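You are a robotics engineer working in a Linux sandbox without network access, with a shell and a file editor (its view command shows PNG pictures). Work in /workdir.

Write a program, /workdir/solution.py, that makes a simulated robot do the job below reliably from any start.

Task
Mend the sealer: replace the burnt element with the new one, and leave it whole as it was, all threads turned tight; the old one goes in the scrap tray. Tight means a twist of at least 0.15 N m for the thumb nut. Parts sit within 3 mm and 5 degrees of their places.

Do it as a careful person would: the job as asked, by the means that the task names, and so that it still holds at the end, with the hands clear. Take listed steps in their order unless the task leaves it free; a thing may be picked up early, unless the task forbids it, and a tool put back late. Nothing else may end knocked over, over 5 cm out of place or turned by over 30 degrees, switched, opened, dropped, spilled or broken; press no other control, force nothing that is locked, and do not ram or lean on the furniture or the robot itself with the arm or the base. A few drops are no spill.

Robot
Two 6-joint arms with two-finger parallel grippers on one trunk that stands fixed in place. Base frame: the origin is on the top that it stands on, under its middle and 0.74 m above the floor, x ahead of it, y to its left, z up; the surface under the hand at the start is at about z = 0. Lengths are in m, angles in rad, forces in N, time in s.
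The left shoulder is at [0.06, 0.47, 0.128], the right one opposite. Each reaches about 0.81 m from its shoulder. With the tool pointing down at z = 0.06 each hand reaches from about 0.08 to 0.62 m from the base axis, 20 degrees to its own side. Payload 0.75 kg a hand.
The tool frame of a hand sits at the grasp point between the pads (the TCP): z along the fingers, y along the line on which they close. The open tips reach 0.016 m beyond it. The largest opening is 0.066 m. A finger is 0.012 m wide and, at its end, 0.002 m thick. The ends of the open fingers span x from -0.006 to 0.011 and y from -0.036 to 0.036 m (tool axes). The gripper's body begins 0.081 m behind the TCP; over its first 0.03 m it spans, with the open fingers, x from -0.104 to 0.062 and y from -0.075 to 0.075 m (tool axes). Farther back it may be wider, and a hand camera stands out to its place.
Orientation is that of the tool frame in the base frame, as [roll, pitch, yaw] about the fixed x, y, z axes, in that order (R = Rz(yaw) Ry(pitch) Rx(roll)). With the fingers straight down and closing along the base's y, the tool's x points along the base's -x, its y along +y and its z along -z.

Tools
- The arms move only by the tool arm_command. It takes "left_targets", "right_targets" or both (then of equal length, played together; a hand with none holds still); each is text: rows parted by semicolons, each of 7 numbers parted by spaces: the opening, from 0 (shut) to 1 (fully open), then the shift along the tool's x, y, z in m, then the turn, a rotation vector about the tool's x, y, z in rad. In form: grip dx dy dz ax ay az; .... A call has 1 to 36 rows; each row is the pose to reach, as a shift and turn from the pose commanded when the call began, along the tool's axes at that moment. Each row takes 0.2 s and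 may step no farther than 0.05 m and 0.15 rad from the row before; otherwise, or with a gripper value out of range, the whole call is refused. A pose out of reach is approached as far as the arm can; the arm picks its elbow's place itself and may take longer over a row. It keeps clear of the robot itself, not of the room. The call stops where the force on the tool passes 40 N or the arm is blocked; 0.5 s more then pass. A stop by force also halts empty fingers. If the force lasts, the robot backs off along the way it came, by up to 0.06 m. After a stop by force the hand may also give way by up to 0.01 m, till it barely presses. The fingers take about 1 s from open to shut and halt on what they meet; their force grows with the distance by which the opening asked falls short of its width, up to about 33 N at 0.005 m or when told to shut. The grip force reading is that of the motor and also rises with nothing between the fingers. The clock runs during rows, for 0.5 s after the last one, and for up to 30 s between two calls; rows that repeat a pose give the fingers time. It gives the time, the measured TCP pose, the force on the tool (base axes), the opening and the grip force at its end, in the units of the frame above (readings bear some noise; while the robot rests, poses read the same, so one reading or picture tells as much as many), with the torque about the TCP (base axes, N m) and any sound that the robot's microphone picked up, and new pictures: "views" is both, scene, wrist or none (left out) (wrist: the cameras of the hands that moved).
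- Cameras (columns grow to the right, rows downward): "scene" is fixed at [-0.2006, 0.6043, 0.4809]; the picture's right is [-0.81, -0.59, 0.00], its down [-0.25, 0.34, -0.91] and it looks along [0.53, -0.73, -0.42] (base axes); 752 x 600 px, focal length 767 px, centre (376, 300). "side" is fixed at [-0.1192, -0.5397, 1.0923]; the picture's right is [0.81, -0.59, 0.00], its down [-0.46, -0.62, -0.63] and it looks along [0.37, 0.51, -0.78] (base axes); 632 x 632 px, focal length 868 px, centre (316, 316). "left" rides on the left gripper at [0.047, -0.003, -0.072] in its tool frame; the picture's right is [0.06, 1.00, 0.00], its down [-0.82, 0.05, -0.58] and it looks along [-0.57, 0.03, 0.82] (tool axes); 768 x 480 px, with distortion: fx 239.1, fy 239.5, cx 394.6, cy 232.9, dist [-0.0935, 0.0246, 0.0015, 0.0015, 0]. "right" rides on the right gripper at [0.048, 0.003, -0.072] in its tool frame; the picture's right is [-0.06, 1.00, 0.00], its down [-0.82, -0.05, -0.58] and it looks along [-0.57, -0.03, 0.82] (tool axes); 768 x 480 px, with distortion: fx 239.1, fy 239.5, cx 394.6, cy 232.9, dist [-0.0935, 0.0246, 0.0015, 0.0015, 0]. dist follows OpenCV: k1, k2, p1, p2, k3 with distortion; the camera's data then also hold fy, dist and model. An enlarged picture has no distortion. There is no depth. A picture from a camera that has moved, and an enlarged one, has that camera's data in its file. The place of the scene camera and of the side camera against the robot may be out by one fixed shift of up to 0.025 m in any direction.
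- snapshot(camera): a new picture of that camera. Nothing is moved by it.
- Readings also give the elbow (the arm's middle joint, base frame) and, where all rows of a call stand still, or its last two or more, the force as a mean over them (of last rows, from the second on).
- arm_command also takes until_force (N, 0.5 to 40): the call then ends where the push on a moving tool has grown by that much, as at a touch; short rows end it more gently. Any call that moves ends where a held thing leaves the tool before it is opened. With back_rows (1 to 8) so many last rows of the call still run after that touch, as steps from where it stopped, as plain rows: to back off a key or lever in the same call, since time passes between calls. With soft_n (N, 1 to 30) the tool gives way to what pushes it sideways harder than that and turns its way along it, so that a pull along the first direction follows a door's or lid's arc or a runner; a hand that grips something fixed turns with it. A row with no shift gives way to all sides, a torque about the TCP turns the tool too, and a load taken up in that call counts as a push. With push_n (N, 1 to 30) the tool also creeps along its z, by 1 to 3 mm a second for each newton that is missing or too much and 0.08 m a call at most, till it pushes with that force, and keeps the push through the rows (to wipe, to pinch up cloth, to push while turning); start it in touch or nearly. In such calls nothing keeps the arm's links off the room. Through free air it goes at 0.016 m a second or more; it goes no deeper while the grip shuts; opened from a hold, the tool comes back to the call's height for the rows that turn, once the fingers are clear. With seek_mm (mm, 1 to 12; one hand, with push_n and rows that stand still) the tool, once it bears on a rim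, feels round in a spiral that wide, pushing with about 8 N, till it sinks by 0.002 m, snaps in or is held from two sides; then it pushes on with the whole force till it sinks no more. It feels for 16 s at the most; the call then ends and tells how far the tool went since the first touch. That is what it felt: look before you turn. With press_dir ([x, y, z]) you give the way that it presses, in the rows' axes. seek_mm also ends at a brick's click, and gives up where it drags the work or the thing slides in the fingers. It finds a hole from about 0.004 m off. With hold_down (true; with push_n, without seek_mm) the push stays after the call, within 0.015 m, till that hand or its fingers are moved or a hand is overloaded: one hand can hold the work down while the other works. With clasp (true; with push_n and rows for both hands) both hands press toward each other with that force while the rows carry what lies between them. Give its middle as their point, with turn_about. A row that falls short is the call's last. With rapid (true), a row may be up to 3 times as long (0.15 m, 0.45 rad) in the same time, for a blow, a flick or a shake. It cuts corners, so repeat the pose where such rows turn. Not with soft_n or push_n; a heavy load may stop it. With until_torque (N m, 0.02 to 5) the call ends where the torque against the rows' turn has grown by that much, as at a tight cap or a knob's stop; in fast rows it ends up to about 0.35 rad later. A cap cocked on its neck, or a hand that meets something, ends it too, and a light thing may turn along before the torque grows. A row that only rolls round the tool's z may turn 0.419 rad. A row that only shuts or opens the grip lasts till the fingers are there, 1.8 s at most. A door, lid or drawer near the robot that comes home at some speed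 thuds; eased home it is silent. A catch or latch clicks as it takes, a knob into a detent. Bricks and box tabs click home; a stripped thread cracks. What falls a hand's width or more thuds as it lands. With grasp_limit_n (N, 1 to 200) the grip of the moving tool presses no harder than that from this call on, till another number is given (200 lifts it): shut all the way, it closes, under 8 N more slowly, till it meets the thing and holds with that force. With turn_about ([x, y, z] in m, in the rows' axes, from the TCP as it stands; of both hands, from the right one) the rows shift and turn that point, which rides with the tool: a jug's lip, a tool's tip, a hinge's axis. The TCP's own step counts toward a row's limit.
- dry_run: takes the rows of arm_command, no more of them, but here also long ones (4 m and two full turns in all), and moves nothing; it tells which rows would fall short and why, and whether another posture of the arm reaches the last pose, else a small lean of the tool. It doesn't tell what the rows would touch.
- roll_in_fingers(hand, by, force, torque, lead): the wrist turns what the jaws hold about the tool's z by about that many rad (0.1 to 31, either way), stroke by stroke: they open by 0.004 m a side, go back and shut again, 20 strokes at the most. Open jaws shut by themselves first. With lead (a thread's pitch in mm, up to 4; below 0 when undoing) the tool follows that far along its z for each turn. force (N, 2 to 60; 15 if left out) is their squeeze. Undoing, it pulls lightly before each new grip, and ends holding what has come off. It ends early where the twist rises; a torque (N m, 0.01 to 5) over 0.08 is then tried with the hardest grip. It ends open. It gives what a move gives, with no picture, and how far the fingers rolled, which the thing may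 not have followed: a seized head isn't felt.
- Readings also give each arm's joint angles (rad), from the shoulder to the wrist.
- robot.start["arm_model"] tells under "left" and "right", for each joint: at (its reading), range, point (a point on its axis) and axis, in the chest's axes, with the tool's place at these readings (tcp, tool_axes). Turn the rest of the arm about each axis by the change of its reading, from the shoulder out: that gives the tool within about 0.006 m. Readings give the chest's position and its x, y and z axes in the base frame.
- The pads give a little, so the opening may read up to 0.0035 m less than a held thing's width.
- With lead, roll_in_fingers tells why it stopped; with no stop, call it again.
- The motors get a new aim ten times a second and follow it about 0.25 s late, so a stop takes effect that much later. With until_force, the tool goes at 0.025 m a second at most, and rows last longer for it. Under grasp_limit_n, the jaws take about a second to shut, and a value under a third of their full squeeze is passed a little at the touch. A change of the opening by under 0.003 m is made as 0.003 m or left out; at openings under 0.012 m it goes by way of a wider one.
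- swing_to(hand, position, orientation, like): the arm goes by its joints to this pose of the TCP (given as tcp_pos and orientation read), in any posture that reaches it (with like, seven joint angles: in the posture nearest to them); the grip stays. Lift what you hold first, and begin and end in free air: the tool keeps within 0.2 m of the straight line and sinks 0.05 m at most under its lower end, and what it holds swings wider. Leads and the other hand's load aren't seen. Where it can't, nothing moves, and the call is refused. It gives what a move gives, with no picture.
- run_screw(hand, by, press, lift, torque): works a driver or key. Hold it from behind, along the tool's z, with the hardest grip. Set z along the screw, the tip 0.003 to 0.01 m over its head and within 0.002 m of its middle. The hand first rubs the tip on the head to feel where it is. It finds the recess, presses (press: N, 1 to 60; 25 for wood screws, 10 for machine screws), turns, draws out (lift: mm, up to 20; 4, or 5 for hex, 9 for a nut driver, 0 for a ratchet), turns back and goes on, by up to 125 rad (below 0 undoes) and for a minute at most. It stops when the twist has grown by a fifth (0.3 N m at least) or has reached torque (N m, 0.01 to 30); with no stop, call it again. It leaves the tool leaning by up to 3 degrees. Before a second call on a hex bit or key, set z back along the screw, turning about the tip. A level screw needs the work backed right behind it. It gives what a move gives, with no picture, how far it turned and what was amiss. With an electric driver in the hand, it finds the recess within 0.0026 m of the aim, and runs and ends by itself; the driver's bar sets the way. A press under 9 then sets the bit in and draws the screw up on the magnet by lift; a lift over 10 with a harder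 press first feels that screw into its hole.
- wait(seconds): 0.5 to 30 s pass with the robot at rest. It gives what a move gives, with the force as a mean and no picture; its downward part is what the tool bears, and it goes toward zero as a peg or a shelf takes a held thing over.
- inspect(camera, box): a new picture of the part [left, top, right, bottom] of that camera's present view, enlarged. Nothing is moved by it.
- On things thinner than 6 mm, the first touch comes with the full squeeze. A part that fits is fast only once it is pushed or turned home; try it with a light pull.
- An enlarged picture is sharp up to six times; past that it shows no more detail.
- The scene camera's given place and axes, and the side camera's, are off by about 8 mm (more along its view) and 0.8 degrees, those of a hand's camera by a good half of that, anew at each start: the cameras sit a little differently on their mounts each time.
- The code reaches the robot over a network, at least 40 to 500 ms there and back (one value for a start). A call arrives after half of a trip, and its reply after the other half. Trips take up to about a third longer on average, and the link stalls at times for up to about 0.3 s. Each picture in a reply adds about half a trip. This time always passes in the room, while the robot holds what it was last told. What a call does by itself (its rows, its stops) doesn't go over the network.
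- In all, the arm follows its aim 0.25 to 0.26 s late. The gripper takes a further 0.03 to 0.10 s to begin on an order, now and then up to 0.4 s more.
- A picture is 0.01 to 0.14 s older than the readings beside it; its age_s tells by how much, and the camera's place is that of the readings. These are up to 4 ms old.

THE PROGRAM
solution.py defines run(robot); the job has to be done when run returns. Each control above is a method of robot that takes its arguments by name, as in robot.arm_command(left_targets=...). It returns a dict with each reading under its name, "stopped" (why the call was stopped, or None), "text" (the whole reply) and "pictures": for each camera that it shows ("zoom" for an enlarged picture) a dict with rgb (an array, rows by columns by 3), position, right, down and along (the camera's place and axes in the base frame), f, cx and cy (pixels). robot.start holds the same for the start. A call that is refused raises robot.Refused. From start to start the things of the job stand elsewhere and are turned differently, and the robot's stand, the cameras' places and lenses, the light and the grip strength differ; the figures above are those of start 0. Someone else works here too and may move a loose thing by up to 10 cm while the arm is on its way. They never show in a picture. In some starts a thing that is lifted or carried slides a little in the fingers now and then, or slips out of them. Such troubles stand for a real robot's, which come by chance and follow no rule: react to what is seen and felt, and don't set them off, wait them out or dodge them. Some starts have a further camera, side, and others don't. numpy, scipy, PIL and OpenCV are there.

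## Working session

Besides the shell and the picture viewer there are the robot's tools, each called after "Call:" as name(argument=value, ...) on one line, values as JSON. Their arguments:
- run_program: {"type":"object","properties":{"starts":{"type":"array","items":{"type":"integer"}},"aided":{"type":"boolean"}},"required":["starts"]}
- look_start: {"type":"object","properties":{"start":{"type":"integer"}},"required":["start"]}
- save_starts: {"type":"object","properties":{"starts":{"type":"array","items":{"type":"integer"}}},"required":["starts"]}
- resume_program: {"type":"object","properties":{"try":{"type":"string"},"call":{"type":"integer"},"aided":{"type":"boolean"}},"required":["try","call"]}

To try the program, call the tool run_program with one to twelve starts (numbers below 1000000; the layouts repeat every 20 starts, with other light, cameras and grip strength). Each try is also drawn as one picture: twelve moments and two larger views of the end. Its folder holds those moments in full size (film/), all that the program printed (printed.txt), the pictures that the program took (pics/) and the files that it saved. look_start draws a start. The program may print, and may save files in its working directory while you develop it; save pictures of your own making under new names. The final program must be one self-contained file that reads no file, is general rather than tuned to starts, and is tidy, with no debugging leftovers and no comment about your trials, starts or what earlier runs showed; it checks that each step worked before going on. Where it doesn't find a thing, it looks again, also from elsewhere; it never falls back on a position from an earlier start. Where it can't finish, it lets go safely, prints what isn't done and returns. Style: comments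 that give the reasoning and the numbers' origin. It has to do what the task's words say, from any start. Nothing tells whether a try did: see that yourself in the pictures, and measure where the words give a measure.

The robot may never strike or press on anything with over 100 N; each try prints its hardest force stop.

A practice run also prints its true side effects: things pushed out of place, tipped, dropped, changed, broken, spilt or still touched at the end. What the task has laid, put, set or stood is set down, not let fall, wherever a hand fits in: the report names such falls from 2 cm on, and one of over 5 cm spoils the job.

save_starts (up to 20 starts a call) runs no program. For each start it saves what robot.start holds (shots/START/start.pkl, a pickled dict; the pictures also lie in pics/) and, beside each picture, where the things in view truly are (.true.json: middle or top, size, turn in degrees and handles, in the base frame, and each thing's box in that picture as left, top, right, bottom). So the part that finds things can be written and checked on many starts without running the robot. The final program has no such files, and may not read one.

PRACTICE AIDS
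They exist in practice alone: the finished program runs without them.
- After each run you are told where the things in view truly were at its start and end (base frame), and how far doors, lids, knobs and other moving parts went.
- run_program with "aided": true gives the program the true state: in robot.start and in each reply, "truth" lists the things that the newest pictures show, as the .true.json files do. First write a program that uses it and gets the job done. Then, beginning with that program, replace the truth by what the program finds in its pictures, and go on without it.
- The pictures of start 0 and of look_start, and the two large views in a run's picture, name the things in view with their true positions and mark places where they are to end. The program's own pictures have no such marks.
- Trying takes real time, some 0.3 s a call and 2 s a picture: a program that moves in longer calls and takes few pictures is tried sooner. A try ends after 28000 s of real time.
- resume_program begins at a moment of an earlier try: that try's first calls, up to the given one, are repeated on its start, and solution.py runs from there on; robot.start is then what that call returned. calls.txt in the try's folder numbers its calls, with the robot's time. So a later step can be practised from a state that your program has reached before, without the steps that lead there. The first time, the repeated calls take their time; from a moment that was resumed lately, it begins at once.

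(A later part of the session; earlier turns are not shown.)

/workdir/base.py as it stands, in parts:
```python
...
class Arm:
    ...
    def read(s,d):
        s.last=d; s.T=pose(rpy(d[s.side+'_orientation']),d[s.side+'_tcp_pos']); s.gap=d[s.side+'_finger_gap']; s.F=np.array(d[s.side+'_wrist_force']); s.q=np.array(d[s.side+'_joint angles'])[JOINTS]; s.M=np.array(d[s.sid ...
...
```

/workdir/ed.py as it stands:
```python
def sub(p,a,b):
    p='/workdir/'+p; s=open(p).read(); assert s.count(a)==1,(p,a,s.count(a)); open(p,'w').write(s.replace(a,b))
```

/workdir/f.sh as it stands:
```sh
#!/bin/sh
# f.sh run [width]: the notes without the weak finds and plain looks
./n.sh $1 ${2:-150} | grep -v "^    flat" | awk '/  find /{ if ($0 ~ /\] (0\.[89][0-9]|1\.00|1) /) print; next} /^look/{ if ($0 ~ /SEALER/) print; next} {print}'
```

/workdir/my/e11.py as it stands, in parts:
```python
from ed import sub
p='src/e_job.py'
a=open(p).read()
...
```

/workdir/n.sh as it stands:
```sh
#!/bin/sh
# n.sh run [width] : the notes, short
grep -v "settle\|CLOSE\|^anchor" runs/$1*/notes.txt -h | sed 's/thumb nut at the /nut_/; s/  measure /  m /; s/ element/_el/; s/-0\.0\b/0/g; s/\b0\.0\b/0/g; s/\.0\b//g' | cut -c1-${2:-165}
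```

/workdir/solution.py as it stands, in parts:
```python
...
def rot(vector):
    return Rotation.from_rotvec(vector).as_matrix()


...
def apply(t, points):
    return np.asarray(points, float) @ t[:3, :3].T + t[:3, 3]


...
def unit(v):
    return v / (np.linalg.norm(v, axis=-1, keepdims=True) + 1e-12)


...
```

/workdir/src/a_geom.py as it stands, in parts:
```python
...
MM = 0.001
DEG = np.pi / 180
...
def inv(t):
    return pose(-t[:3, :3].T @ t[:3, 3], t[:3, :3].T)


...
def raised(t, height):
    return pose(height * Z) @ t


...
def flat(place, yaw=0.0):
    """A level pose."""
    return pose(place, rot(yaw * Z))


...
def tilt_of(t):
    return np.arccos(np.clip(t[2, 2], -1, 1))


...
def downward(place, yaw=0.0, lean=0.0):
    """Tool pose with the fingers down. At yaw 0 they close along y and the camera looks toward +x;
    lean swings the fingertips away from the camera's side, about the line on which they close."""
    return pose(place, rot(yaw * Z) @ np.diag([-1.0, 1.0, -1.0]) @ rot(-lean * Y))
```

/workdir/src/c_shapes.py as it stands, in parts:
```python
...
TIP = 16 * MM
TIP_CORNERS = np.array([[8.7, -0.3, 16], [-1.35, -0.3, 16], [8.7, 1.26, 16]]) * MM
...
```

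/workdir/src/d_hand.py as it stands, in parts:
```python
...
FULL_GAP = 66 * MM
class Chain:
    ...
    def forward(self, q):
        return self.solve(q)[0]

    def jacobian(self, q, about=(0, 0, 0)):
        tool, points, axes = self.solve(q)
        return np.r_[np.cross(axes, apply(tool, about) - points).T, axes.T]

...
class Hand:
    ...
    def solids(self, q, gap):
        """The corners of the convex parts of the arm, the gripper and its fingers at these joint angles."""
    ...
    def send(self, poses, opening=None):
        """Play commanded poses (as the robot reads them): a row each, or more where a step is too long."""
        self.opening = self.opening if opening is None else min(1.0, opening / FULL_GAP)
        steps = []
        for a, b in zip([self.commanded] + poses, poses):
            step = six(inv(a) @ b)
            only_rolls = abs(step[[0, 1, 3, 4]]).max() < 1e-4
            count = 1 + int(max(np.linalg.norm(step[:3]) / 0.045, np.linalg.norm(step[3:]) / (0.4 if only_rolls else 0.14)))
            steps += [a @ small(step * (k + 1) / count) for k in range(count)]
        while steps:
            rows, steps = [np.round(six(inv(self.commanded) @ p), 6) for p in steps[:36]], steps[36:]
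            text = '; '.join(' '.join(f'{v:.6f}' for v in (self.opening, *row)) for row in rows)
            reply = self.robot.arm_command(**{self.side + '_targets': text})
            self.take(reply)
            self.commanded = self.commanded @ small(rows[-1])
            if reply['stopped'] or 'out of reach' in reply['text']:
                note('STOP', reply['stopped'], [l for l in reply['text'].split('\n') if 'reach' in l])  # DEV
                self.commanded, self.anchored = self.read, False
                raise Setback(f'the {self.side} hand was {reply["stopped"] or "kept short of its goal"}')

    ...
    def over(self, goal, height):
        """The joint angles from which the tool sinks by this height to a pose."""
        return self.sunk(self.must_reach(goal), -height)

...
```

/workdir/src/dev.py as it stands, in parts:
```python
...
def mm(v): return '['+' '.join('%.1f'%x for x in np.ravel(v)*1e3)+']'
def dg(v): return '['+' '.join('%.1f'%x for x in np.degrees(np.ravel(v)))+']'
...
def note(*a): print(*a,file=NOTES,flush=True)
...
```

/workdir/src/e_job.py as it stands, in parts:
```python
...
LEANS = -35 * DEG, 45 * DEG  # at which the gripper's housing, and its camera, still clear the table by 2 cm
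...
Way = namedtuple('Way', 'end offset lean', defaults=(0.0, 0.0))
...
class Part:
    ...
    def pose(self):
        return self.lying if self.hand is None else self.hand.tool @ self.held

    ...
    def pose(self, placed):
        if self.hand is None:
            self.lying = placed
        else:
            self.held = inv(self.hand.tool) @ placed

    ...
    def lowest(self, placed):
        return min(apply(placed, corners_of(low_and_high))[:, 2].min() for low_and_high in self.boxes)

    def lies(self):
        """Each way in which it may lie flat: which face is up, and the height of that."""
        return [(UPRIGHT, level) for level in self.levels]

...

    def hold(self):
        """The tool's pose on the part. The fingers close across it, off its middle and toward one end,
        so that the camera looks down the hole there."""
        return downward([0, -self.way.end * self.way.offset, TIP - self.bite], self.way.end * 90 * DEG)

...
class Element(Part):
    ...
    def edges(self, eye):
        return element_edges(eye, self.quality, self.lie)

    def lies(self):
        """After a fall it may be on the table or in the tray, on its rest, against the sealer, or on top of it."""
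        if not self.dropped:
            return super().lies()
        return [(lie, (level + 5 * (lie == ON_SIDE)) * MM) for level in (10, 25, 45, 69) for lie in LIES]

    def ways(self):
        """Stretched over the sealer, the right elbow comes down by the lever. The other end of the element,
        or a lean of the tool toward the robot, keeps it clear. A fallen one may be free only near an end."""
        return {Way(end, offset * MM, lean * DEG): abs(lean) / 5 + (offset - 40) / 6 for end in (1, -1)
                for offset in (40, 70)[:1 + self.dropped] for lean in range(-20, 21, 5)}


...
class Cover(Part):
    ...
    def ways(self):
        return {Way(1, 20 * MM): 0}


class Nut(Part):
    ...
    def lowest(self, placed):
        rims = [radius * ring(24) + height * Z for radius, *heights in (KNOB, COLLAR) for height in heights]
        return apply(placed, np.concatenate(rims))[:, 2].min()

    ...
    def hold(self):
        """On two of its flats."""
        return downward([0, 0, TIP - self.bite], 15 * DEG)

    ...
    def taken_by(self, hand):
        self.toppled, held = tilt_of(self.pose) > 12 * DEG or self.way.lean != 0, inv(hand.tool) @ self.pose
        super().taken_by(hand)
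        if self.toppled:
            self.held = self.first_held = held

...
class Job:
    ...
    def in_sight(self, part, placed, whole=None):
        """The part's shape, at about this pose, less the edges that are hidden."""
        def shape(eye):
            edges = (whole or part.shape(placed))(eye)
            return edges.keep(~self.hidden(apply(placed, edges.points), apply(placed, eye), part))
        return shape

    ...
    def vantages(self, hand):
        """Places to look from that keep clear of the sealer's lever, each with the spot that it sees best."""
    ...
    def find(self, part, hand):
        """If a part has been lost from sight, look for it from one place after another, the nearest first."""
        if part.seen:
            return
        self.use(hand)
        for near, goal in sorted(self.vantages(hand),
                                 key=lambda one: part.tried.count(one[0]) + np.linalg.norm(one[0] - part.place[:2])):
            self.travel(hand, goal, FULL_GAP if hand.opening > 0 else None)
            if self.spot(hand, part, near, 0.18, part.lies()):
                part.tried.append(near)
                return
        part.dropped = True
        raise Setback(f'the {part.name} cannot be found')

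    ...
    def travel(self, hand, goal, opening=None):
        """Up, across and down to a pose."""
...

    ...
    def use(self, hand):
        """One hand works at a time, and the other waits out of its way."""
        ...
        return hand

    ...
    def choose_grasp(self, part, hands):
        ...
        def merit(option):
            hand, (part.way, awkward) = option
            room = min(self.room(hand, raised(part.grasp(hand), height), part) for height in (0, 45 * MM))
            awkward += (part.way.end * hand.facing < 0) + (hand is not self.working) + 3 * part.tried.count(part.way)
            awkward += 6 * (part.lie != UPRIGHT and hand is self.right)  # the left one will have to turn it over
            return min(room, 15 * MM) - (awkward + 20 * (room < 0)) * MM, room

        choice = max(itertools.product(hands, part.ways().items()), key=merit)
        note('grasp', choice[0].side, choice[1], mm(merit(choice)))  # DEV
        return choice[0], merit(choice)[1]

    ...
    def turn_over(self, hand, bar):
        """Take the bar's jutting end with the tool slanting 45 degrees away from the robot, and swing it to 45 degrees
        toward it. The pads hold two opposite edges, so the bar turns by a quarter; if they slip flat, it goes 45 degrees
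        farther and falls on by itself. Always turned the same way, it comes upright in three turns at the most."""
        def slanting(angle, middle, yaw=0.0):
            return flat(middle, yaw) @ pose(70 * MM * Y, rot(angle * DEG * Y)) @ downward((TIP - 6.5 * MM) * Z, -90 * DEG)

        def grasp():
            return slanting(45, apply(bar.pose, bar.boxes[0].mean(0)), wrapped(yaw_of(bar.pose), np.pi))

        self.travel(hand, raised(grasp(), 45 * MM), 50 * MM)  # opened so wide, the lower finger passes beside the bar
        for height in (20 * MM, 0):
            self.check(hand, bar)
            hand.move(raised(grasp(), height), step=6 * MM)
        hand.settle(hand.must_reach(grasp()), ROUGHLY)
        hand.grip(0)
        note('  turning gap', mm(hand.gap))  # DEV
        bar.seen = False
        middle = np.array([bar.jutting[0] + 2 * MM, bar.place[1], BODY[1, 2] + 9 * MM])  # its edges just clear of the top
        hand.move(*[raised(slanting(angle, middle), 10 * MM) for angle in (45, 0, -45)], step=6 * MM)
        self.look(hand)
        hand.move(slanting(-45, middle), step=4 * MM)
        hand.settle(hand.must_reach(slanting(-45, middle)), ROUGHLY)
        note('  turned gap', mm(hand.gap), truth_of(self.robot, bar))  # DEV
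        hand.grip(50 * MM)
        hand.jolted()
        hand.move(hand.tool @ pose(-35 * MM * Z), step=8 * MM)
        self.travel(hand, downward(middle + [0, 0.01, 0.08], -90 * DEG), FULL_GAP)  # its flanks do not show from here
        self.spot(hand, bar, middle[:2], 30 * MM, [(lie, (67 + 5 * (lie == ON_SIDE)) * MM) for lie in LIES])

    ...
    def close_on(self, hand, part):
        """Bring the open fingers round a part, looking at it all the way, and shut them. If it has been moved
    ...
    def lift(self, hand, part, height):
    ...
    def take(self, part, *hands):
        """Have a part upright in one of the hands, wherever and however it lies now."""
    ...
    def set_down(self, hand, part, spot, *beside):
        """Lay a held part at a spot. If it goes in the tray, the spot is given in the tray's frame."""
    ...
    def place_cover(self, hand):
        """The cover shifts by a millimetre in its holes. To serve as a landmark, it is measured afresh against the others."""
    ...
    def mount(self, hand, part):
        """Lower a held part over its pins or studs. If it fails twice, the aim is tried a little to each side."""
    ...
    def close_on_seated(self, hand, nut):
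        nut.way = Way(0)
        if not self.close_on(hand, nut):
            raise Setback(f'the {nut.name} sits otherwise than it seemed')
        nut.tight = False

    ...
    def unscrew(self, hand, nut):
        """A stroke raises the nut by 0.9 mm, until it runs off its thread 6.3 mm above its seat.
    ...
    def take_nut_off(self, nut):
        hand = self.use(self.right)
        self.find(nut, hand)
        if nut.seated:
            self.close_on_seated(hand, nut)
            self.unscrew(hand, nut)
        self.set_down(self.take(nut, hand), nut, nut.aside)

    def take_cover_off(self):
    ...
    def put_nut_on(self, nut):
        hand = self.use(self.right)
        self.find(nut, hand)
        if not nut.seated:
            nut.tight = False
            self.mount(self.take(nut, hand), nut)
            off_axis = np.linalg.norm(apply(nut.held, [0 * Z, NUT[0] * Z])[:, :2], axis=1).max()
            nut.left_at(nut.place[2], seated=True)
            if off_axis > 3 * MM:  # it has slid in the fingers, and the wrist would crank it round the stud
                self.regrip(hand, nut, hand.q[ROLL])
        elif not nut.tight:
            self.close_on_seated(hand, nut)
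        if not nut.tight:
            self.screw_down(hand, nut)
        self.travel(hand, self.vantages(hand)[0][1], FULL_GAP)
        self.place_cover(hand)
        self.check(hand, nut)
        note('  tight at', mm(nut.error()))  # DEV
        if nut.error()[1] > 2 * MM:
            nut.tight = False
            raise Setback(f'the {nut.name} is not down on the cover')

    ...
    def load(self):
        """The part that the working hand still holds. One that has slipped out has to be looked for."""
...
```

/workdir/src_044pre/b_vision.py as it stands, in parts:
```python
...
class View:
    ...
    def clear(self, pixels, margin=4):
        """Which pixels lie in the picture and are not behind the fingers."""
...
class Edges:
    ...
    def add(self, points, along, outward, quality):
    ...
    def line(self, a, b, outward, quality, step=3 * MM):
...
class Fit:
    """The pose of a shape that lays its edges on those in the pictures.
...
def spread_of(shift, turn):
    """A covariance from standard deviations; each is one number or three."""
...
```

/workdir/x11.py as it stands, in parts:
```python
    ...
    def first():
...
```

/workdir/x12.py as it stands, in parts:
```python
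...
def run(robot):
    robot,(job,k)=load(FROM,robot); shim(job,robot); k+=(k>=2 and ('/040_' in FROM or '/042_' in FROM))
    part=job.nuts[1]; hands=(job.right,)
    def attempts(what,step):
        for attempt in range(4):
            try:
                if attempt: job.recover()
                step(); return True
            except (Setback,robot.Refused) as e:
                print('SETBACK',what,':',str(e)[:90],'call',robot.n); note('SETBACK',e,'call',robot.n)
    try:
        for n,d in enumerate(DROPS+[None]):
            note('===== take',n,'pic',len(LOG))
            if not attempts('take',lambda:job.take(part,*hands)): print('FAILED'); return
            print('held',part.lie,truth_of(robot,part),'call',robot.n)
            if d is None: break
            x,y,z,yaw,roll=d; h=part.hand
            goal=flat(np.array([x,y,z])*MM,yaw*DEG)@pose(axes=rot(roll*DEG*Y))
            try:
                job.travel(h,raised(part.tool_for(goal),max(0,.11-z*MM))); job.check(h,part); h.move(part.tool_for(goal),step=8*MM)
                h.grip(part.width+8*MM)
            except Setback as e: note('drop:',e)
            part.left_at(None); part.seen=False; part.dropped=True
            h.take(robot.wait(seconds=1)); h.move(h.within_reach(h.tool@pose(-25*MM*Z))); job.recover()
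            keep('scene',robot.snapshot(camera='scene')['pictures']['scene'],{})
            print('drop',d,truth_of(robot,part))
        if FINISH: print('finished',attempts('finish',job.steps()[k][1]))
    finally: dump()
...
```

```bash
cd /workdir && cat > /tmp/p.py <<'EOF'
from ed import sub
F='src/e_job.py'
sub(F,'''    def ways(self):
        """Stretched over the sealer, the right elbow comes down by the lever. The other end of the element,
        or a lean of the tool toward the robot, keeps it clear. A fallen one may be free only near an end."""
        return {Way(end, offset * MM, lean * DEG): abs(lean) / 5 + (offset - 40) / 6 for end in (1, -1)
                for offset in (40, 70)[:1 + self.dropped] for lean in range(-20, 21, 5)}
''','''    def ways(self, hand):
        """Stretched over the sealer, the right elbow comes down by the lever. The other end of the element,
        or a lean of the tool toward the robot, keeps it clear. A fallen one may be free only near an end,
        and only the left hand can turn it over."""
        detour = 6 * (self.lie != UPRIGHT and hand.side == 'right')
        return {Way(end, offset * MM, lean * DEG): abs(lean) / 5 + (offset - 40) / 6 + (end * hand.facing < 0) + detour
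                for end in (1, -1) for offset in (40, 70)[:1 + self.dropped] for lean in range(-20, 21, 5)}
''')
sub(F,'''    def ways(self):
        return {Way(1, 20 * MM): 0}
''','''    def ways(self, hand):
        return {Way(1, 20 * MM): 0}
''')
s=open(F).read()
i=s.index('    def ways(self):\n        """`end` counts twelfths'); j=s.index("    def hold(self):\n        \"\"\"On two of its flats")
s=s[:i]+'''    def ways(self, hand):
        """`end` counts twelfths of a turn; a nut on its side is best taken square to its axis. The farther it has
        toppled, the farther the tool should lean back, so as to right it. By the sealer's side, only a lean reaches
        it. The left hand only fetches what has rolled out of the right one's reach."""
        def awkward(end, lean):
            best = 0 if tilt < 65 * DEG else 30 * DEG if on_side and end == 6 else LEANS[0]
            return abs(end) / 2 + 12 * (on_side and end % 6 != 0) + 10 * (lean != best) + 20 * (hand.side == 'left')

        tilt = tilt_of(self.pose)
        on_side = 12 * DEG < tilt < 165 * DEG
        return {Way(end, 0.0, lean): awkward(end, lean) for end in range(-5, 7) for lean in (LEANS[0], 0.0, 30 * DEG)}

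    def stopover(self):
        """On the free table, with the tool leaning so as to right it. It then drops into the nearest pose
        in which it can rest; from over 120 degrees that would be upside down again."""
        place = [-0.14, -0.01 if self.hand.side == 'right' else 0.07, 0]
        spots = [downward(place, self.hand.facing, lean) @ self.held for lean in (0, *np.linspace(*LEANS, 17))]
        spot = min(spots, key=lambda spot: min(tilt_of(spot), 120 * DEG))
        return raised(spot, -self.lowest(spot))

'''+s[j:]
open(F,'w').write(s)
sub(F,'''        self.toppled, held = tilt_of(self.pose) > 12 * DEG or self.way.lean != 0, inv(hand.tool) @ self.pose
''','''        held = inv(hand.tool) @ self.pose
        self.toppled = tilt_of(self.pose) > 12 * DEG or self.way.lean != 0 or hand.side == 'left'
''')
sub(F,'''            hand, (part.way, awkward) = option
''','''            hand, part.way, awkward = option
''')
sub(F,'''            awkward += (part.way.end * hand.facing < 0) + (hand is not self.working) + 3 * part.tried.count(part.way)
            awkward += 6 * (part.lie != UPRIGHT and hand is self.right)  # the left one will have to turn it over
            return min(room, 15 * MM) - (awkward + 20 * (room < 0)) * MM, room

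        choice = max(itertools.product(hands, part.ways().items()), key=merit)
        note('grasp', choice[0].side, choice[1], mm(merit(choice)))  # DEV
''','''            awkward += (hand is not self.working) + 3 * part.tried.count(part.way) + 30 * (room < 0)
            return min(room, 15 * MM) - awkward * MM, room

        choice = max(((hand, *way) for hand in hands for way in part.ways(hand).items()), key=merit)
        note('grasp', choice[0].side, choice[1].end, mm(choice[1].offset), dg(choice[1].lean), choice[2], mm(merit(choice)))  # DEV
''')
sub(F,'''        """If a part has been lost from sight, look for it from one place after another, the nearest first."""
        if part.seen:
            return
        self.use(hand)
        for near, goal in sorted(self.vantages(hand),
                                 key=lambda one: part.tried.count(one[0]) + np.linalg.norm(one[0] - part.place[:2])):
            self.travel(hand, goal, FULL_GAP if hand.opening > 0 else None)
            if self.spot(hand, part, near, 0.18, part.lies()):
                part.tried.append(near)
                return
        part.dropped = True
''','''        """If a part has been lost from sight, look for it from one place after another, the nearest first,
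        and then with the other hand."""
        def remoteness(vantage):
            return part.tried.count(vantage[0]) + np.linalg.norm(vantage[0] - part.place[:2])

        if part.seen:
            return
        for seeker in (hand, self.left if hand is self.right else self.right)[:1 if self.load() else 2]:
            self.use(seeker)
            for near, goal in sorted(self.vantages(seeker), key=remoteness):
                self.travel(seeker, goal, FULL_GAP if seeker.opening > 0 else None)
                if self.spot(seeker, part, near, 0.18, part.lies()):
                    part.tried.append(near)
                    return
        part.dropped = True
''')
sub(F,'''        hand = self.use(self.right)
        self.find(nut, hand)
        if nut.seated:
            self.close_on_seated(hand, nut)
            self.unscrew(hand, nut)
        self.set_down(self.take(nut, hand), nut, nut.aside)
''','''        hand = self.right
        self.find(nut, hand)
        if nut.seated:
            self.close_on_seated(hand, nut)
            self.unscrew(hand, nut)
        self.set_down(self.take(nut, hand, self.left), nut, nut.aside)
''')
sub(F,'''        hand = self.use(self.right)
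        self.find(nut, hand)
        if not nut.seated:
            nut.tight = False
            self.mount(self.take(nut, hand), nut)
''','''        hand = self.right
        self.find(nut, hand)
        if not nut.seated:
            nut.tight = False
            self.mount(self.take(nut, hand, self.left), nut)
''')
sub(F,"        if not self.close_on(hand, nut):\n","        if not self.close_on(self.use(hand), nut):\n")
sub(F,"        self.travel(hand, self.vantages(hand)[0][1], FULL_GAP)\n        self.place_cover(hand)","        self.travel(self.use(hand), self.vantages(hand)[0][1], FULL_GAP)\n        self.place_cover(hand)")
EOF
PYTHONPATH=. python /tmp/p.py; sed -i "s/^DROPS=.*/DROPS=[(-63,172,60,0,0),(-30,215,100,0,0)]/; s/hands=(job.right,)/hands=(job.right,job.left)/" x12.py; python - <<'EOF'
s=open('/workdir/x12.py').read()
s=s.replace("            x,y,z,yaw,roll=d; h=part.hand\n","""            x,y,z,yaw,roll=d; h=part.hand
            job.set_down(h,part,flat([-.14,.07,.018])); h=job.use(job.left); part.way=Way(0); job.close_on(h,part); job.lift(h,part,.01); part.toppled=False
""")
open('/workdir/x12.py','w').write(s)
EOF
./res.sh 040_start5/ck_8 "" x12.py
```

```text
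(no output)
```

Call:
resume_program(try="040_start5", call=340, aided=true)

```text
start 5: the program ran to its end; ended at 991 s after 231 calls; force stops 0; side effects: sp nut0 is still touched; picture: runs/065_start5/film.png
truly, at the start (base frame, m): new element middle [0.466, -0.034, 0.021], turned -93.0 degrees; element cover middle [0.278, -0.065, 0.067], turned -90.0 degrees; thumb nut middle [0.263, 0.005, 0.07], turned -90.0 degrees; thumb nut middle [0.263, -0.135, 0.07], turned -90.0 degrees; burnt element middle [0.297, -0.065, 0.069], turned -90.0 degrees; scrap top [0.327, 0.175, 0.004], turned -90.0 degrees; spare sealer arm middle [0.297, -0.35, 0.25], turned to 125.0 degrees (shut 0.0, open 125.0); scrap tray middle [0.327, 0.175, 0.013], turned -90.0 degrees; spare sealer middle [0.291, -0.09, 0.056], turned -90.0 degrees; element rest middle [0.466, -0.034, 0.008], turned -93.0 degrees; leaflet middle [0.617, -0.2, 0.133], turned -89.0 degrees; bottle cap middle [0.237, 0.405, 0.011], turned 90.0 degrees; refill bottle middle [0.327, 0.465, 0.07], turned -168.0 degrees; refill bottle middle [0.412, 0.465, 0.07], turned -121.0 degrees; bottle cap middle [0.237, 0.465, 0.011], turned 90.0 degrees
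truly, at the end (base frame, m): new element middle [0.297, -0.066, 0.069], turned -90.0 degrees; element cover middle [0.277, -0.066, 0.067], turned -90.0 degrees; thumb nut middle [0.155, -0.084, 0.036], turned -68.0 degrees; thumb nut middle [0.178, -0.206, 0.009], turned -156.0 degrees; burnt element middle [0.327, 0.176, 0.009], turned 0.0 degrees; scrap top [0.327, 0.174, 0.004], turned -90.0 degrees; spare sealer middle [0.291, -0.09, 0.056], turned -90.0 degrees; bottle cap middle [0.237, 0.405, 0.011], turned 90.0 degrees; scrap tray middle [0.327, 0.174, 0.013], turned -90.0 degrees; refill bottle middle [0.327, 0.465, 0.07], turned -168.0 degrees; bottle cap middle [0.237, 0.465, 0.011], turned 90.0 degrees; element rest middle [0.466, -0.034, 0.008], turned -93.0 degrees; bottle cap middle [0.237, 0.525, 0.011], turned 90.0 degrees; refill bottle middle [0.412, 0.465, 0.07], turned -121.0 degrees; refill bottle middle [0.327, 0.55, 0.07], turned 98.0 degrees; spare sealer arm middle [0.297, -0.35, 0.25], turned to 125.0 degrees (shut 0.0, open 125.0)
truly, parts that move: spare sealer arm turns from 0 (shut) to 125 (open) degrees: 125 at the start, 125 to 125 on the way, 125 at the end
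held upright TRUE [-171.0 -146.0] top 48 yaw -23 tilt 1 call 353
drop (-63, 172, 60, 0, 0) TRUE [-63.0 172.0] top 18 yaw 45 tilt 0
held upright TRUE [-141.0 71.0] top 45 yaw 39 tilt 0 call 456
drop (-30, 215, 100, 0, 0) TRUE [-17.0 208.0] top 33 yaw 118 tilt 47
held upright TRUE [-142.0 -19.0] top 45 yaw 22 tilt 0 call 571
```

```bash
cd /workdir; ./f.sh 065_start5 165 | grep -v "^sealer\|ribbon\|  m nut\|  gap\|grasp off\|set down" | cut -c1-135 | head -40
```

```text
===== take 0 pic 0
grasp right -2 [0] [0] 1 [13.8 14.8]
look 0 r 0.63 106 moved [-1 0.7 -0.4] [-172.1 -147.5 65.4][-0.1 0.2] gap 43.3 SEALER AT (0.291, -0.09, -90, 0)
===== take 1 pic 15
  find nut_front upright [18] 1.00 68 [-62.4 173.5 18.1][0 0 -0.1]  TRUE [-63 172] top 18 yaw 45 tilt 0
grasp left 0 [0] [0] 20 [-19.4 0.6]
  find nut_front upright [18] 1.00 96 [-141 71.9 18][0 0 0.8]  TRUE [-141 72] top 18 yaw 39 tilt 0
grasp right 0 [0] [0] 0 [15 15]
===== take 2 pic 49
  find nut_front upright [18] 0.89 76 [-9.9 217.3 13.9][2.1 46 -0.9] ASKEW TRUE [-17 208] top 33 yaw 118 tilt 47
grasp left 3 [0] [0] 33.5 [-26.5 8]
  find nut_front upright [18] 0.99 141 [-144.1 73.2 14][0.1 -46.1 0.1] ASKEW TRUE [-138 73] top 29 yaw -57 tilt 47
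grasp right 6 [0] [0] 3 [12 15]
  find nut_front upright [18] 1.00 96 [-141.1 -15.8 18.1][0 0 -1.3]  TRUE [-141 -16] top 18 yaw 22 tilt 0
grasp right -1 [0] [0] 0.5 [14.5 15]
```

```bash
cd /workdir && rm -rf src_065 && cp -r src src_065 && python final.py | cut -c1-210; wc -l solution.py
```

```text
undefined set()
unused {'run'}
unused attrs set()
1953 lines; over 120: 16 max 129
1953 solution.py
```

```bash
cd /workdir && for f in src/[0abcdef]_*.py; do awk -v f=$f 'length>120 && !/# DEV$/ {print f":"NR": "$0}' $f; done
```

```text
src/b_vision.py:104:         self.add(apply(placed, other.points), other.along @ placed[:3, :3].T, other.outward @ placed[:3, :3].T, other.quality)
src/c_shapes.py:46: UPPER_ARM = np.array([[x, y, z] for y in (-56, 56) for x, z in ((-25, -25), (-25, 25), (295, -25), (335, -25), (315, 85))]) * MM
src/c_shapes.py:47: FOREARM = np.array([[x, side * y, z] for side in (-1, 1) for z in (-24, 24) for x, y in ((-24, 58), (70, 58), (200, 28))]) * MM
src/c_shapes.py:124:             edges.line(bar[1, 1] * unit(hole) - 3 * MM * X, bar[1, 1] * unit(hole) + 3 * MM * X, unit(hole), quality, 0.6 * MM)
src/d_hand.py:161:             solids.append(apply(to_sealer @ pose(points[joint], np.c_[along, axes[joint], np.cross(along, axes[joint])]), link))
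src/d_hand.py:255:             count = 1 + int(max(np.linalg.norm(step[:3]) / 0.045, np.linalg.norm(step[3:]) / (0.4 if only_rolls else 0.14)))
src/d_hand.py:273:         return self.chain.forward(q - self.SAG * weight - self.bias + way * (self.FRICTION + self.LOADED_FRICTION * abs(weight)))
src/d_hand.py:332:             slope = np.kron(np.eye(2), self.from_base[:3, :3]) @ self.chain.jacobian(q, about) / np.array(tolerance)[:, None]
src/e_job.py:480:             ribbon = Fit([view], self.in_sight(part, part.pose, ribbon_edges), part.pose, spread_of(0.3 * MM, 0.2 * DEG), 2)
src/e_job.py:519:         fits = [Fit([view], self.landmarks, raised(placed, -50 * MM), spread_of([0.02, 0.02, 0.01], [0.015, 0.015, 0.1]), 16)
src/e_job.py:603:         self.travel(hand, downward([-0.14, -0.16, 0.19], 90 * DEG) if hand is self.right else downward([-0.1, 0.32, 0.22]))
src/e_job.py:647:             return downward(part.place + height * Z, yaw, (-12 if side > 0 else 20) * DEG) @ pose(-TIP_CORNERS[:2].mean(0))
src/e_job.py:660:         toward it. The pads hold two opposite edges, so the bar turns by a quarter; if they slip flat, it goes 45 degrees
src/e_job.py:663:             return flat(middle, yaw) @ pose(70 * MM * Y, rot(angle * DEG * Y)) @ downward((TIP - 6.5 * MM) * Z, -90 * DEG)
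src/e_job.py:676:         middle = np.array([bar.jutting[0] + 2 * MM, bar.place[1], BODY[1, 2] + 9 * MM])  # its edges just clear of the top
src/e_job.py:780:         """The cover shifts by a millimetre in its holes. To serve as a landmark, it is measured afresh against the others."""
```

```bash
cd /workdir && cat > /tmp/p.py <<'EOF'
from ed import sub
sub('src/b_vision.py',"        self.add(apply(placed, other.points), other.along @ placed[:3, :3].T, other.outward @ placed[:3, :3].T, other.quality)\n",
"        turn = placed[:3, :3].T\n        self.add(apply(placed, other.points), other.along @ turn, other.outward @ turn, other.quality)\n")
C='src/c_shapes.py'
sub(C,"for y in (-56, 56) for x, z in","for y in (-56, 56)\n                      for x, z in")
sub(C,"for z in (-24, 24) for x, y in","for z in (-24, 24)\n                    for x, y in")
sub(C,"            edges.line(bar[1, 1] * unit(hole) - 3 * MM * X, bar[1, 1] * unit(hole) + 3 * MM * X, unit(hole), quality, 0.6 * MM)\n",
"            end = bar[1, 1] * unit(hole)\n            edges.line(end - 3 * MM * X, end + 3 * MM * X, unit(hole), quality, 0.6 * MM)\n")
D='src/d_hand.py'
sub(D,"            solids.append(apply(to_sealer @ pose(points[joint], np.c_[along, axes[joint], np.cross(along, axes[joint])]), link))\n",
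"            frame = pose(points[joint], np.c_[along, axes[joint], np.cross(along, axes[joint])])\n            solids.append(apply(to_sealer @ frame, link))\n")
sub(D,"""            only_rolls = abs(step[[0, 1, 3, 4]]).max() < 1e-4
            count = 1 + int(max(np.linalg.norm(step[:3]) / 0.045, np.linalg.norm(step[3:]) / (0.4 if only_rolls else 0.14)))
""","""            most = 0.4 if abs(step[[0, 1, 3, 4]]).max() < 1e-4 else 0.14  # a row that only rolls may turn farther
            count = 1 + int(max(np.linalg.norm(step[:3]) / 0.045, np.linalg.norm(step[3:]) / most))
""")
sub(D,"        return self.chain.forward(q - self.SAG * weight - self.bias + way * (self.FRICTION + self.LOADED_FRICTION * abs(weight)))\n",
"        friction = self.FRICTION + self.LOADED_FRICTION * abs(weight)\n        return self.chain.forward(q - self.SAG * weight - self.bias + way * friction)\n")
sub(D,"            slope = np.kron(np.eye(2), self.from_base[:3, :3]) @ self.chain.jacobian(q, about) / np.array(tolerance)[:, None]\n",
"            slope = np.kron(np.eye(2), self.from_base[:3, :3]) @ self.chain.jacobian(q, about) / np.c_[tolerance]\n")
F='src/e_job.py'
sub(F,"            ribbon = Fit([view], self.in_sight(part, part.pose, ribbon_edges), part.pose, spread_of(0.3 * MM, 0.2 * DEG), 2)\n",
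"            shape = self.in_sight(part, part.pose, ribbon_edges)\n            ribbon = Fit([view], shape, part.pose, spread_of(0.3 * MM, 0.2 * DEG), 2)\n")
sub(F,"""        fits = [Fit([view], self.landmarks, raised(placed, -50 * MM), spread_of([0.02, 0.02, 0.01], [0.015, 0.015, 0.1]), 16)
                for view in views
""","""        spread = spread_of([0.02, 0.02, 0.01], [0.015, 0.015, 0.1])
        fits = [Fit([view], self.landmarks, raised(placed, -50 * MM), spread, 16) for view in views
""")
sub(F,"        self.travel(hand, downward([-0.14, -0.16, 0.19], 90 * DEG) if hand is self.right else downward([-0.1, 0.32, 0.22]))\n",
"        aside = downward([-0.14, -0.16, 0.19], 90 * DEG) if hand is self.right else downward([-0.1, 0.32, 0.22])\n        self.travel(hand, aside)\n")
sub(F,"            return downward(part.place + height * Z, yaw, (-12 if side > 0 else 20) * DEG) @ pose(-TIP_CORNERS[:2].mean(0))\n",
"            lean = (-12 if side > 0 else 20) * DEG\n            return downward(part.place + height * Z, yaw, lean) @ pose(-TIP_CORNERS[:2].mean(0))\n")
sub(F,'''        """Take the bar's jutting end with the tool slanting 45 degrees away from the robot, and swing it to 45 degrees
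        toward it. The pads hold two opposite edges, so the bar turns by a quarter; if they slip flat, it goes 45 degrees
        farther and falls on by itself. Always turned the same way, it comes upright in three turns at the most."""
''','''        """Take the bar's jutting end with the tool slanting 45 degrees away from the robot, and swing it to 45 degrees
        toward it. That turns the bar by a quarter, and the pads by another 45 degrees as they square it up. Let go,
        it falls onto the next face or the one after it, so a look tells whether it has to be turned again."""
''')
sub(F,"            return flat(middle, yaw) @ pose(70 * MM * Y, rot(angle * DEG * Y)) @ downward((TIP - 6.5 * MM) * Z, -90 * DEG)\n",
"            end = flat(middle, yaw) @ pose(70 * MM * Y, rot(angle * DEG * Y))\n            return end @ downward((TIP - 6.5 * MM) * Z, -90 * DEG)\n")
sub(F,"  # its edges just clear of the top\n","  # its edges just clear the top\n")
sub(F,'''"""The cover shifts by a millimetre in its holes. To serve as a landmark, it is measured afresh against the others."""''',
'''"""The cover shifts by a millimetre in its holes. To serve as a landmark, it is measured against the others."""''')
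EOF
PYTHONPATH=. python /tmp/p.py; python final.py; awk 'length>120 {print NR": "$0}' solution.py; grep -n "\bstart [0-9]\|trial\|earlier run\|DEV\|note(\|open(" solution.py | head
```

```text
undefined set()
unused {'run'}
unused attrs set()
1963 lines; over 120: 0 max 120
```

Call:
run_program(starts=[133,145,156,167])

```text
start 133: the program ran to its end; ended at 928 s after 519 calls; force stops 0; side effects: none; picture: runs/066_start133/film.png
truly, at the start (base frame, m): new element middle [0.426, -0.037, 0.021], turned -71.0 degrees; element cover middle [0.278, -0.065, 0.067], turned -90.0 degrees; thumb nut middle [0.263, 0.005, 0.07], turned -90.0 degrees; thumb nut middle [0.263, -0.135, 0.07], turned -90.0 degrees; burnt element middle [0.297, -0.065, 0.069], turned -90.0 degrees; scrap top [0.327, 0.175, 0.004], turned -90.0 degrees; spare sealer arm middle [0.297, -0.35, 0.25], turned to 125.0 degrees (shut 0.0, open 125.0); spare sealer middle [0.291, -0.09, 0.056], turned -90.0 degrees; scrap tray middle [0.327, 0.175, 0.013], turned -90.0 degrees; element rest middle [0.426, -0.037, 0.008], turned -71.0 degrees; leaflet middle [0.623, -0.126, 0.133], turned -93.0 degrees; bottle cap middle [0.237, 0.405, 0.011], turned 90.0 degrees; refill bottle middle [0.327, 0.465, 0.07], turned -168.0 degrees; refill bottle middle [0.412, 0.465, 0.07], turned -121.0 degrees
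truly, at the end (base frame, m): new element middle [0.295, -0.066, 0.069], turned -90.0 degrees; element cover middle [0.278, -0.065, 0.067], turned -90.0 degrees; thumb nut middle [0.261, 0.004, 0.07], turned -86.0 degrees; thumb nut middle [0.262, -0.136, 0.07], turned 154.0 degrees; burnt element middle [0.33, 0.174, 0.009], turned 0.0 degrees; scrap top [0.327, 0.175, 0.004], turned -90.0 degrees; spare sealer arm middle [0.298, -0.351, 0.25], turned to 125.0 degrees (shut 0.0, open 125.0); spare sealer middle [0.29, -0.091, 0.056], turned -90.0 degrees; bottle cap middle [0.237, 0.405, 0.011], turned 90.0 degrees; scrap tray middle [0.327, 0.175, 0.013], turned -90.0 degrees; refill bottle middle [0.327, 0.465, 0.07], turned -168.0 degrees; bottle cap middle [0.237, 0.465, 0.011], turned 90.0 degrees; bottle cap middle [0.237, 0.525, 0.011], turned 90.0 degrees; refill bottle middle [0.412, 0.465, 0.07], turned -121.0 degrees; refill bottle middle [0.327, 0.55, 0.07], turned 98.0 degrees; element rest middle [0.426, -0.037, 0.008], turned -71.0 degrees
truly, parts that move: spare sealer arm turns from 0 (shut) to 125 (open) degrees: 125 at the start, 125 to 125 on the way, 125 at the end
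The sealer is mended.

start 145: the program ran to its end; ended at 1220 s after 641 calls; force stops 0; side effects: none; picture: runs/066_start145/film.png
truly, at the start (base frame, m): new element middle [0.466, -0.034, 0.021], turned -93.0 degrees; element cover middle [0.278, -0.065, 0.067], turned -90.0 degrees; thumb nut middle [0.263, 0.005, 0.07], turned -90.0 degrees; thumb nut middle [0.263, -0.135, 0.07], turned -90.0 degrees; burnt element middle [0.297, -0.065, 0.069], turned -90.0 degrees; scrap top [0.327, 0.175, 0.004], turned -90.0 degrees; spare sealer arm middle [0.297, -0.35, 0.25], turned to 125.0 degrees (shut 0.0, open 125.0); scrap tray middle [0.327, 0.175, 0.013], turned -90.0 degrees; spare sealer middle [0.291, -0.09, 0.056], turned -90.0 degrees; element rest middle [0.466, -0.034, 0.008], turned -93.0 degrees; leaflet middle [0.617, -0.2, 0.133], turned -89.0 degrees; bottle cap middle [0.237, 0.405, 0.011], turned 90.0 degrees; refill bottle middle [0.327, 0.465, 0.07], turned -168.0 degrees; refill bottle middle [0.412, 0.465, 0.07], turned -121.0 degrees; bottle cap middle [0.237, 0.465, 0.011], turned 90.0 degrees
truly, at the end (base frame, m): new element middle [0.294, -0.066, 0.069], turned -89.0 degrees; element cover middle [0.277, -0.065, 0.067], turned -89.0 degrees; thumb nut middle [0.26, 0.004, 0.07], turned -35.0 degrees; thumb nut middle [0.262, -0.136, 0.07], turned -143.0 degrees; burnt element middle [0.329, 0.175, 0.009], turned 0.0 degrees; scrap top [0.327, 0.175, 0.004], turned -90.0 degrees; spare sealer arm middle [0.299, -0.35, 0.25], turned to 125.0 degrees (shut 0.0, open 125.0); spare sealer middle [0.289, -0.09, 0.056], turned -89.0 degrees; bottle cap middle [0.237, 0.405, 0.011], turned 90.0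 degrees; scrap tray middle [0.327, 0.175, 0.013], turned -90.0 degrees; refill bottle middle [0.327, 0.465, 0.07], turned -168.0 degrees; bottle cap middle [0.237, 0.465, 0.011], turned 90.0 degrees; bottle cap middle [0.237, 0.525, 0.011], turned 90.0 degrees; refill bottle middle [0.412, 0.465, 0.07], turned -121.0 degrees; refill bottle middle [0.327, 0.55, 0.07], turned 98.0 degrees; bottle cap middle [0.237, 0.585, 0.011], turned 90.0 degrees
truly, parts that move: spare sealer arm turns from 0 (shut) to 125 (open) degrees: 125 at the start, 125 to 125 on the way, 125 at the end
Could not take off the cover: the right hand was stopped in row 10 (right hand): the held thing left the tool; the commanded pose is now the measured one.
Could not screw the thumb nut at the hinge back on: the thumb nut at the hinge is not where it was.
The sealer is mended.

start 156: the program ran to its end; ended at 1007 s after 647 calls; force stops 0; side effects: none; picture: runs/066_start156/film.png
truly, at the start (base frame, m): new element middle [0.422, -0.157, 0.021], turned -106.0 degrees; element cover middle [0.278, -0.065, 0.067], turned -90.0 degrees; thumb nut middle [0.263, 0.005, 0.07], turned -90.0 degrees; thumb nut middle [0.263, -0.135, 0.07], turned -90.0 degrees; burnt element middle [0.297, -0.065, 0.069], turned -90.0 degrees; scrap top [0.327, 0.175, 0.004], turned -90.0 degrees; spare sealer arm middle [0.297, -0.35, 0.25], turned to 125.0 degrees (shut 0.0, open 125.0); spare sealer middle [0.291, -0.09, 0.056], turned -90.0 degrees; scrap tray middle [0.327, 0.175, 0.013], turned -90.0 degrees; element rest middle [0.422, -0.157, 0.008], turned -106.0 degrees; leaflet middle [0.627, -0.027, 0.133], turned -94.0 degrees; bottle cap middle [0.237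, 0.405, 0.011], turned 90.0 degrees; refill bottle middle [0.327, 0.465, 0.07], turned -168.0 degrees; refill bottle middle [0.412, 0.465, 0.07], turned -121.0 degrees
truly, at the end (base frame, m): new element middle [0.295, -0.066, 0.069], turned -89.0 degrees; element cover middle [0.277, -0.065, 0.067], turned -89.0 degrees; thumb nut middle [0.26, 0.004, 0.07], turned -33.0 degrees; thumb nut middle [0.262, -0.136, 0.07], turned -117.0 degrees; burnt element middle [0.328, 0.168, 0.009], turned 0.0 degrees; scrap top [0.327, 0.167, 0.004], turned -89.0 degrees; spare sealer arm middle [0.298, -0.35, 0.25], turned to 125.0 degrees (shut 0.0, open 125.0); spare sealer middle [0.289, -0.09, 0.056], turned -89.0 degrees; bottle cap middle [0.237, 0.405, 0.011], turned 90.0 degrees; scrap tray middle [0.327, 0.167, 0.013], turned -89.0 degrees; refill bottle middle [0.327, 0.465, 0.07], turned -168.0 degrees; bottle cap middle [0.237, 0.465, 0.011], turned 90.0 degrees; element rest middle [0.422, -0.156, 0.008], turned -106.0 degrees; bottle cap middle [0.237, 0.525, 0.011], turned 90.0 degrees; refill bottle middle [0.412, 0.465, 0.07], turned -121.0 degrees; refill bottle middle [0.327, 0.55, 0.07], turned 98.0 degrees
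truly, parts that move: spare sealer arm turns from 0 (shut) to 125 (open) degrees: 125 at the start, 125 to 125 on the way, 125 at the end
The sealer is mended.

start 167: the program ran to its end; ended at 942 s after 571 calls; force stops 0; side effects: none; picture: runs/066_start167/film.png
truly, at the start (base frame, m): new element middle [0.465, -0.103, 0.021], turned -89.0 degrees; element cover middle [0.278, -0.065, 0.067], turned -90.0 degrees; thumb nut middle [0.263, 0.005, 0.07], turned -90.0 degrees; thumb nut middle [0.263, -0.135, 0.07], turned -90.0 degrees; burnt element middle [0.297, -0.065, 0.069], turned -90.0 degrees; scrap top [0.327, 0.175, 0.004], turned -90.0 degrees; spare sealer arm middle [0.297, -0.35, 0.25], turned to 125.0 degrees (shut 0.0, open 125.0); scrap tray middle [0.327, 0.175, 0.013], turned -90.0 degrees; spare sealer middle [0.291, -0.09, 0.056], turned -90.0 degrees; element rest middle [0.465, -0.103, 0.008], turned -89.0 degrees; leaflet middle [0.648, 0.002, 0.133], turned -91.0 degrees; bottle cap middle [0.237, 0.405, 0.011], turned 90.0 degrees; refill bottle middle [0.327, 0.465, 0.07], turned -168.0 degrees; refill bottle middle [0.412, 0.465, 0.07], turned -121.0 degrees
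truly, at the end (base frame, m): new element middle [0.294, -0.065, 0.069], turned -89.0 degrees; element cover middle [0.277, -0.066, 0.067], turned -89.0 degrees; thumb nut middle [0.259, 0.004, 0.07], turned -34.0 degrees; thumb nut middle [0.262, -0.136, 0.07], turned -117.0 degrees; burnt element middle [0.329, 0.171, 0.009], turned 1.0 degrees; scrap top [0.327, 0.167, 0.004], turned -89.0 degrees; spare sealer arm middle [0.299, -0.35, 0.25], turned to 125.0 degrees (shut 0.0, open 125.0); spare sealer middle [0.289, -0.09, 0.056], turned -89.0 degrees; bottle cap middle [0.237, 0.405, 0.011], turned 90.0 degrees; scrap tray middle [0.327, 0.167, 0.013], turned -89.0 degrees; bottle cap middle [0.237, 0.465, 0.011], turned 90.0 degrees; refill bottle middle [0.327, 0.465, 0.07], turned -168.0 degrees; bottle cap middle [0.237, 0.525, 0.011], turned 90.0 degrees; refill bottle middle [0.412, 0.465, 0.07], turned -121.0 degrees; refill bottle middle [0.327, 0.55, 0.07], turned 98.0 degrees; element rest middle [0.465, -0.103, 0.008], turned -89.0 degrees
truly, parts that move: spare sealer arm turns from 0 (shut) to 125 (open) degrees: 125 at the start, 125 to 125 on the way, 125 at the end
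The sealer is mended.
```

```bash
cd /workdir; md5sum solution.py; cp solution.py solution_066.py; rm -rf src_066; cp -r src src_066; ls runs | tail -5
```

```text
61c73a1295a44413e1d4ee6c30e95a51  solution.py
065_start5
066_start133
066_start145
066_start156
066_start167
```

View /workdir/runs/066_start145/film.png

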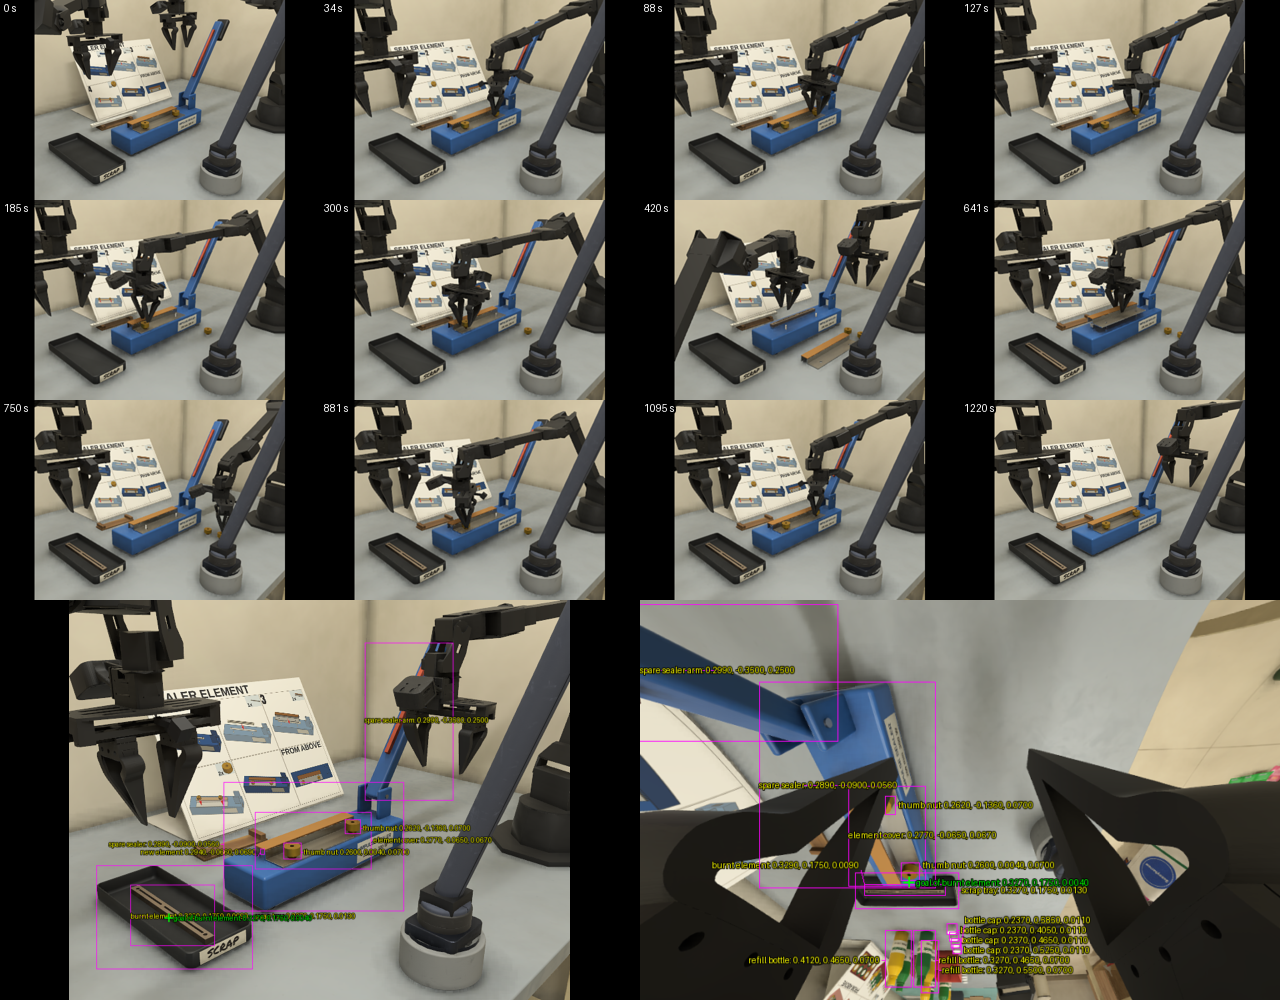

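```bash
cd /workdir && md5sum solution.py solution_066.py && wc -l solution.py
```

```text
61c73a1295a44413e1d4ee6c30e95a51  solution.py
61c73a1295a44413e1d4ee6c30e95a51  solution_066.py
1963 solution.py
```

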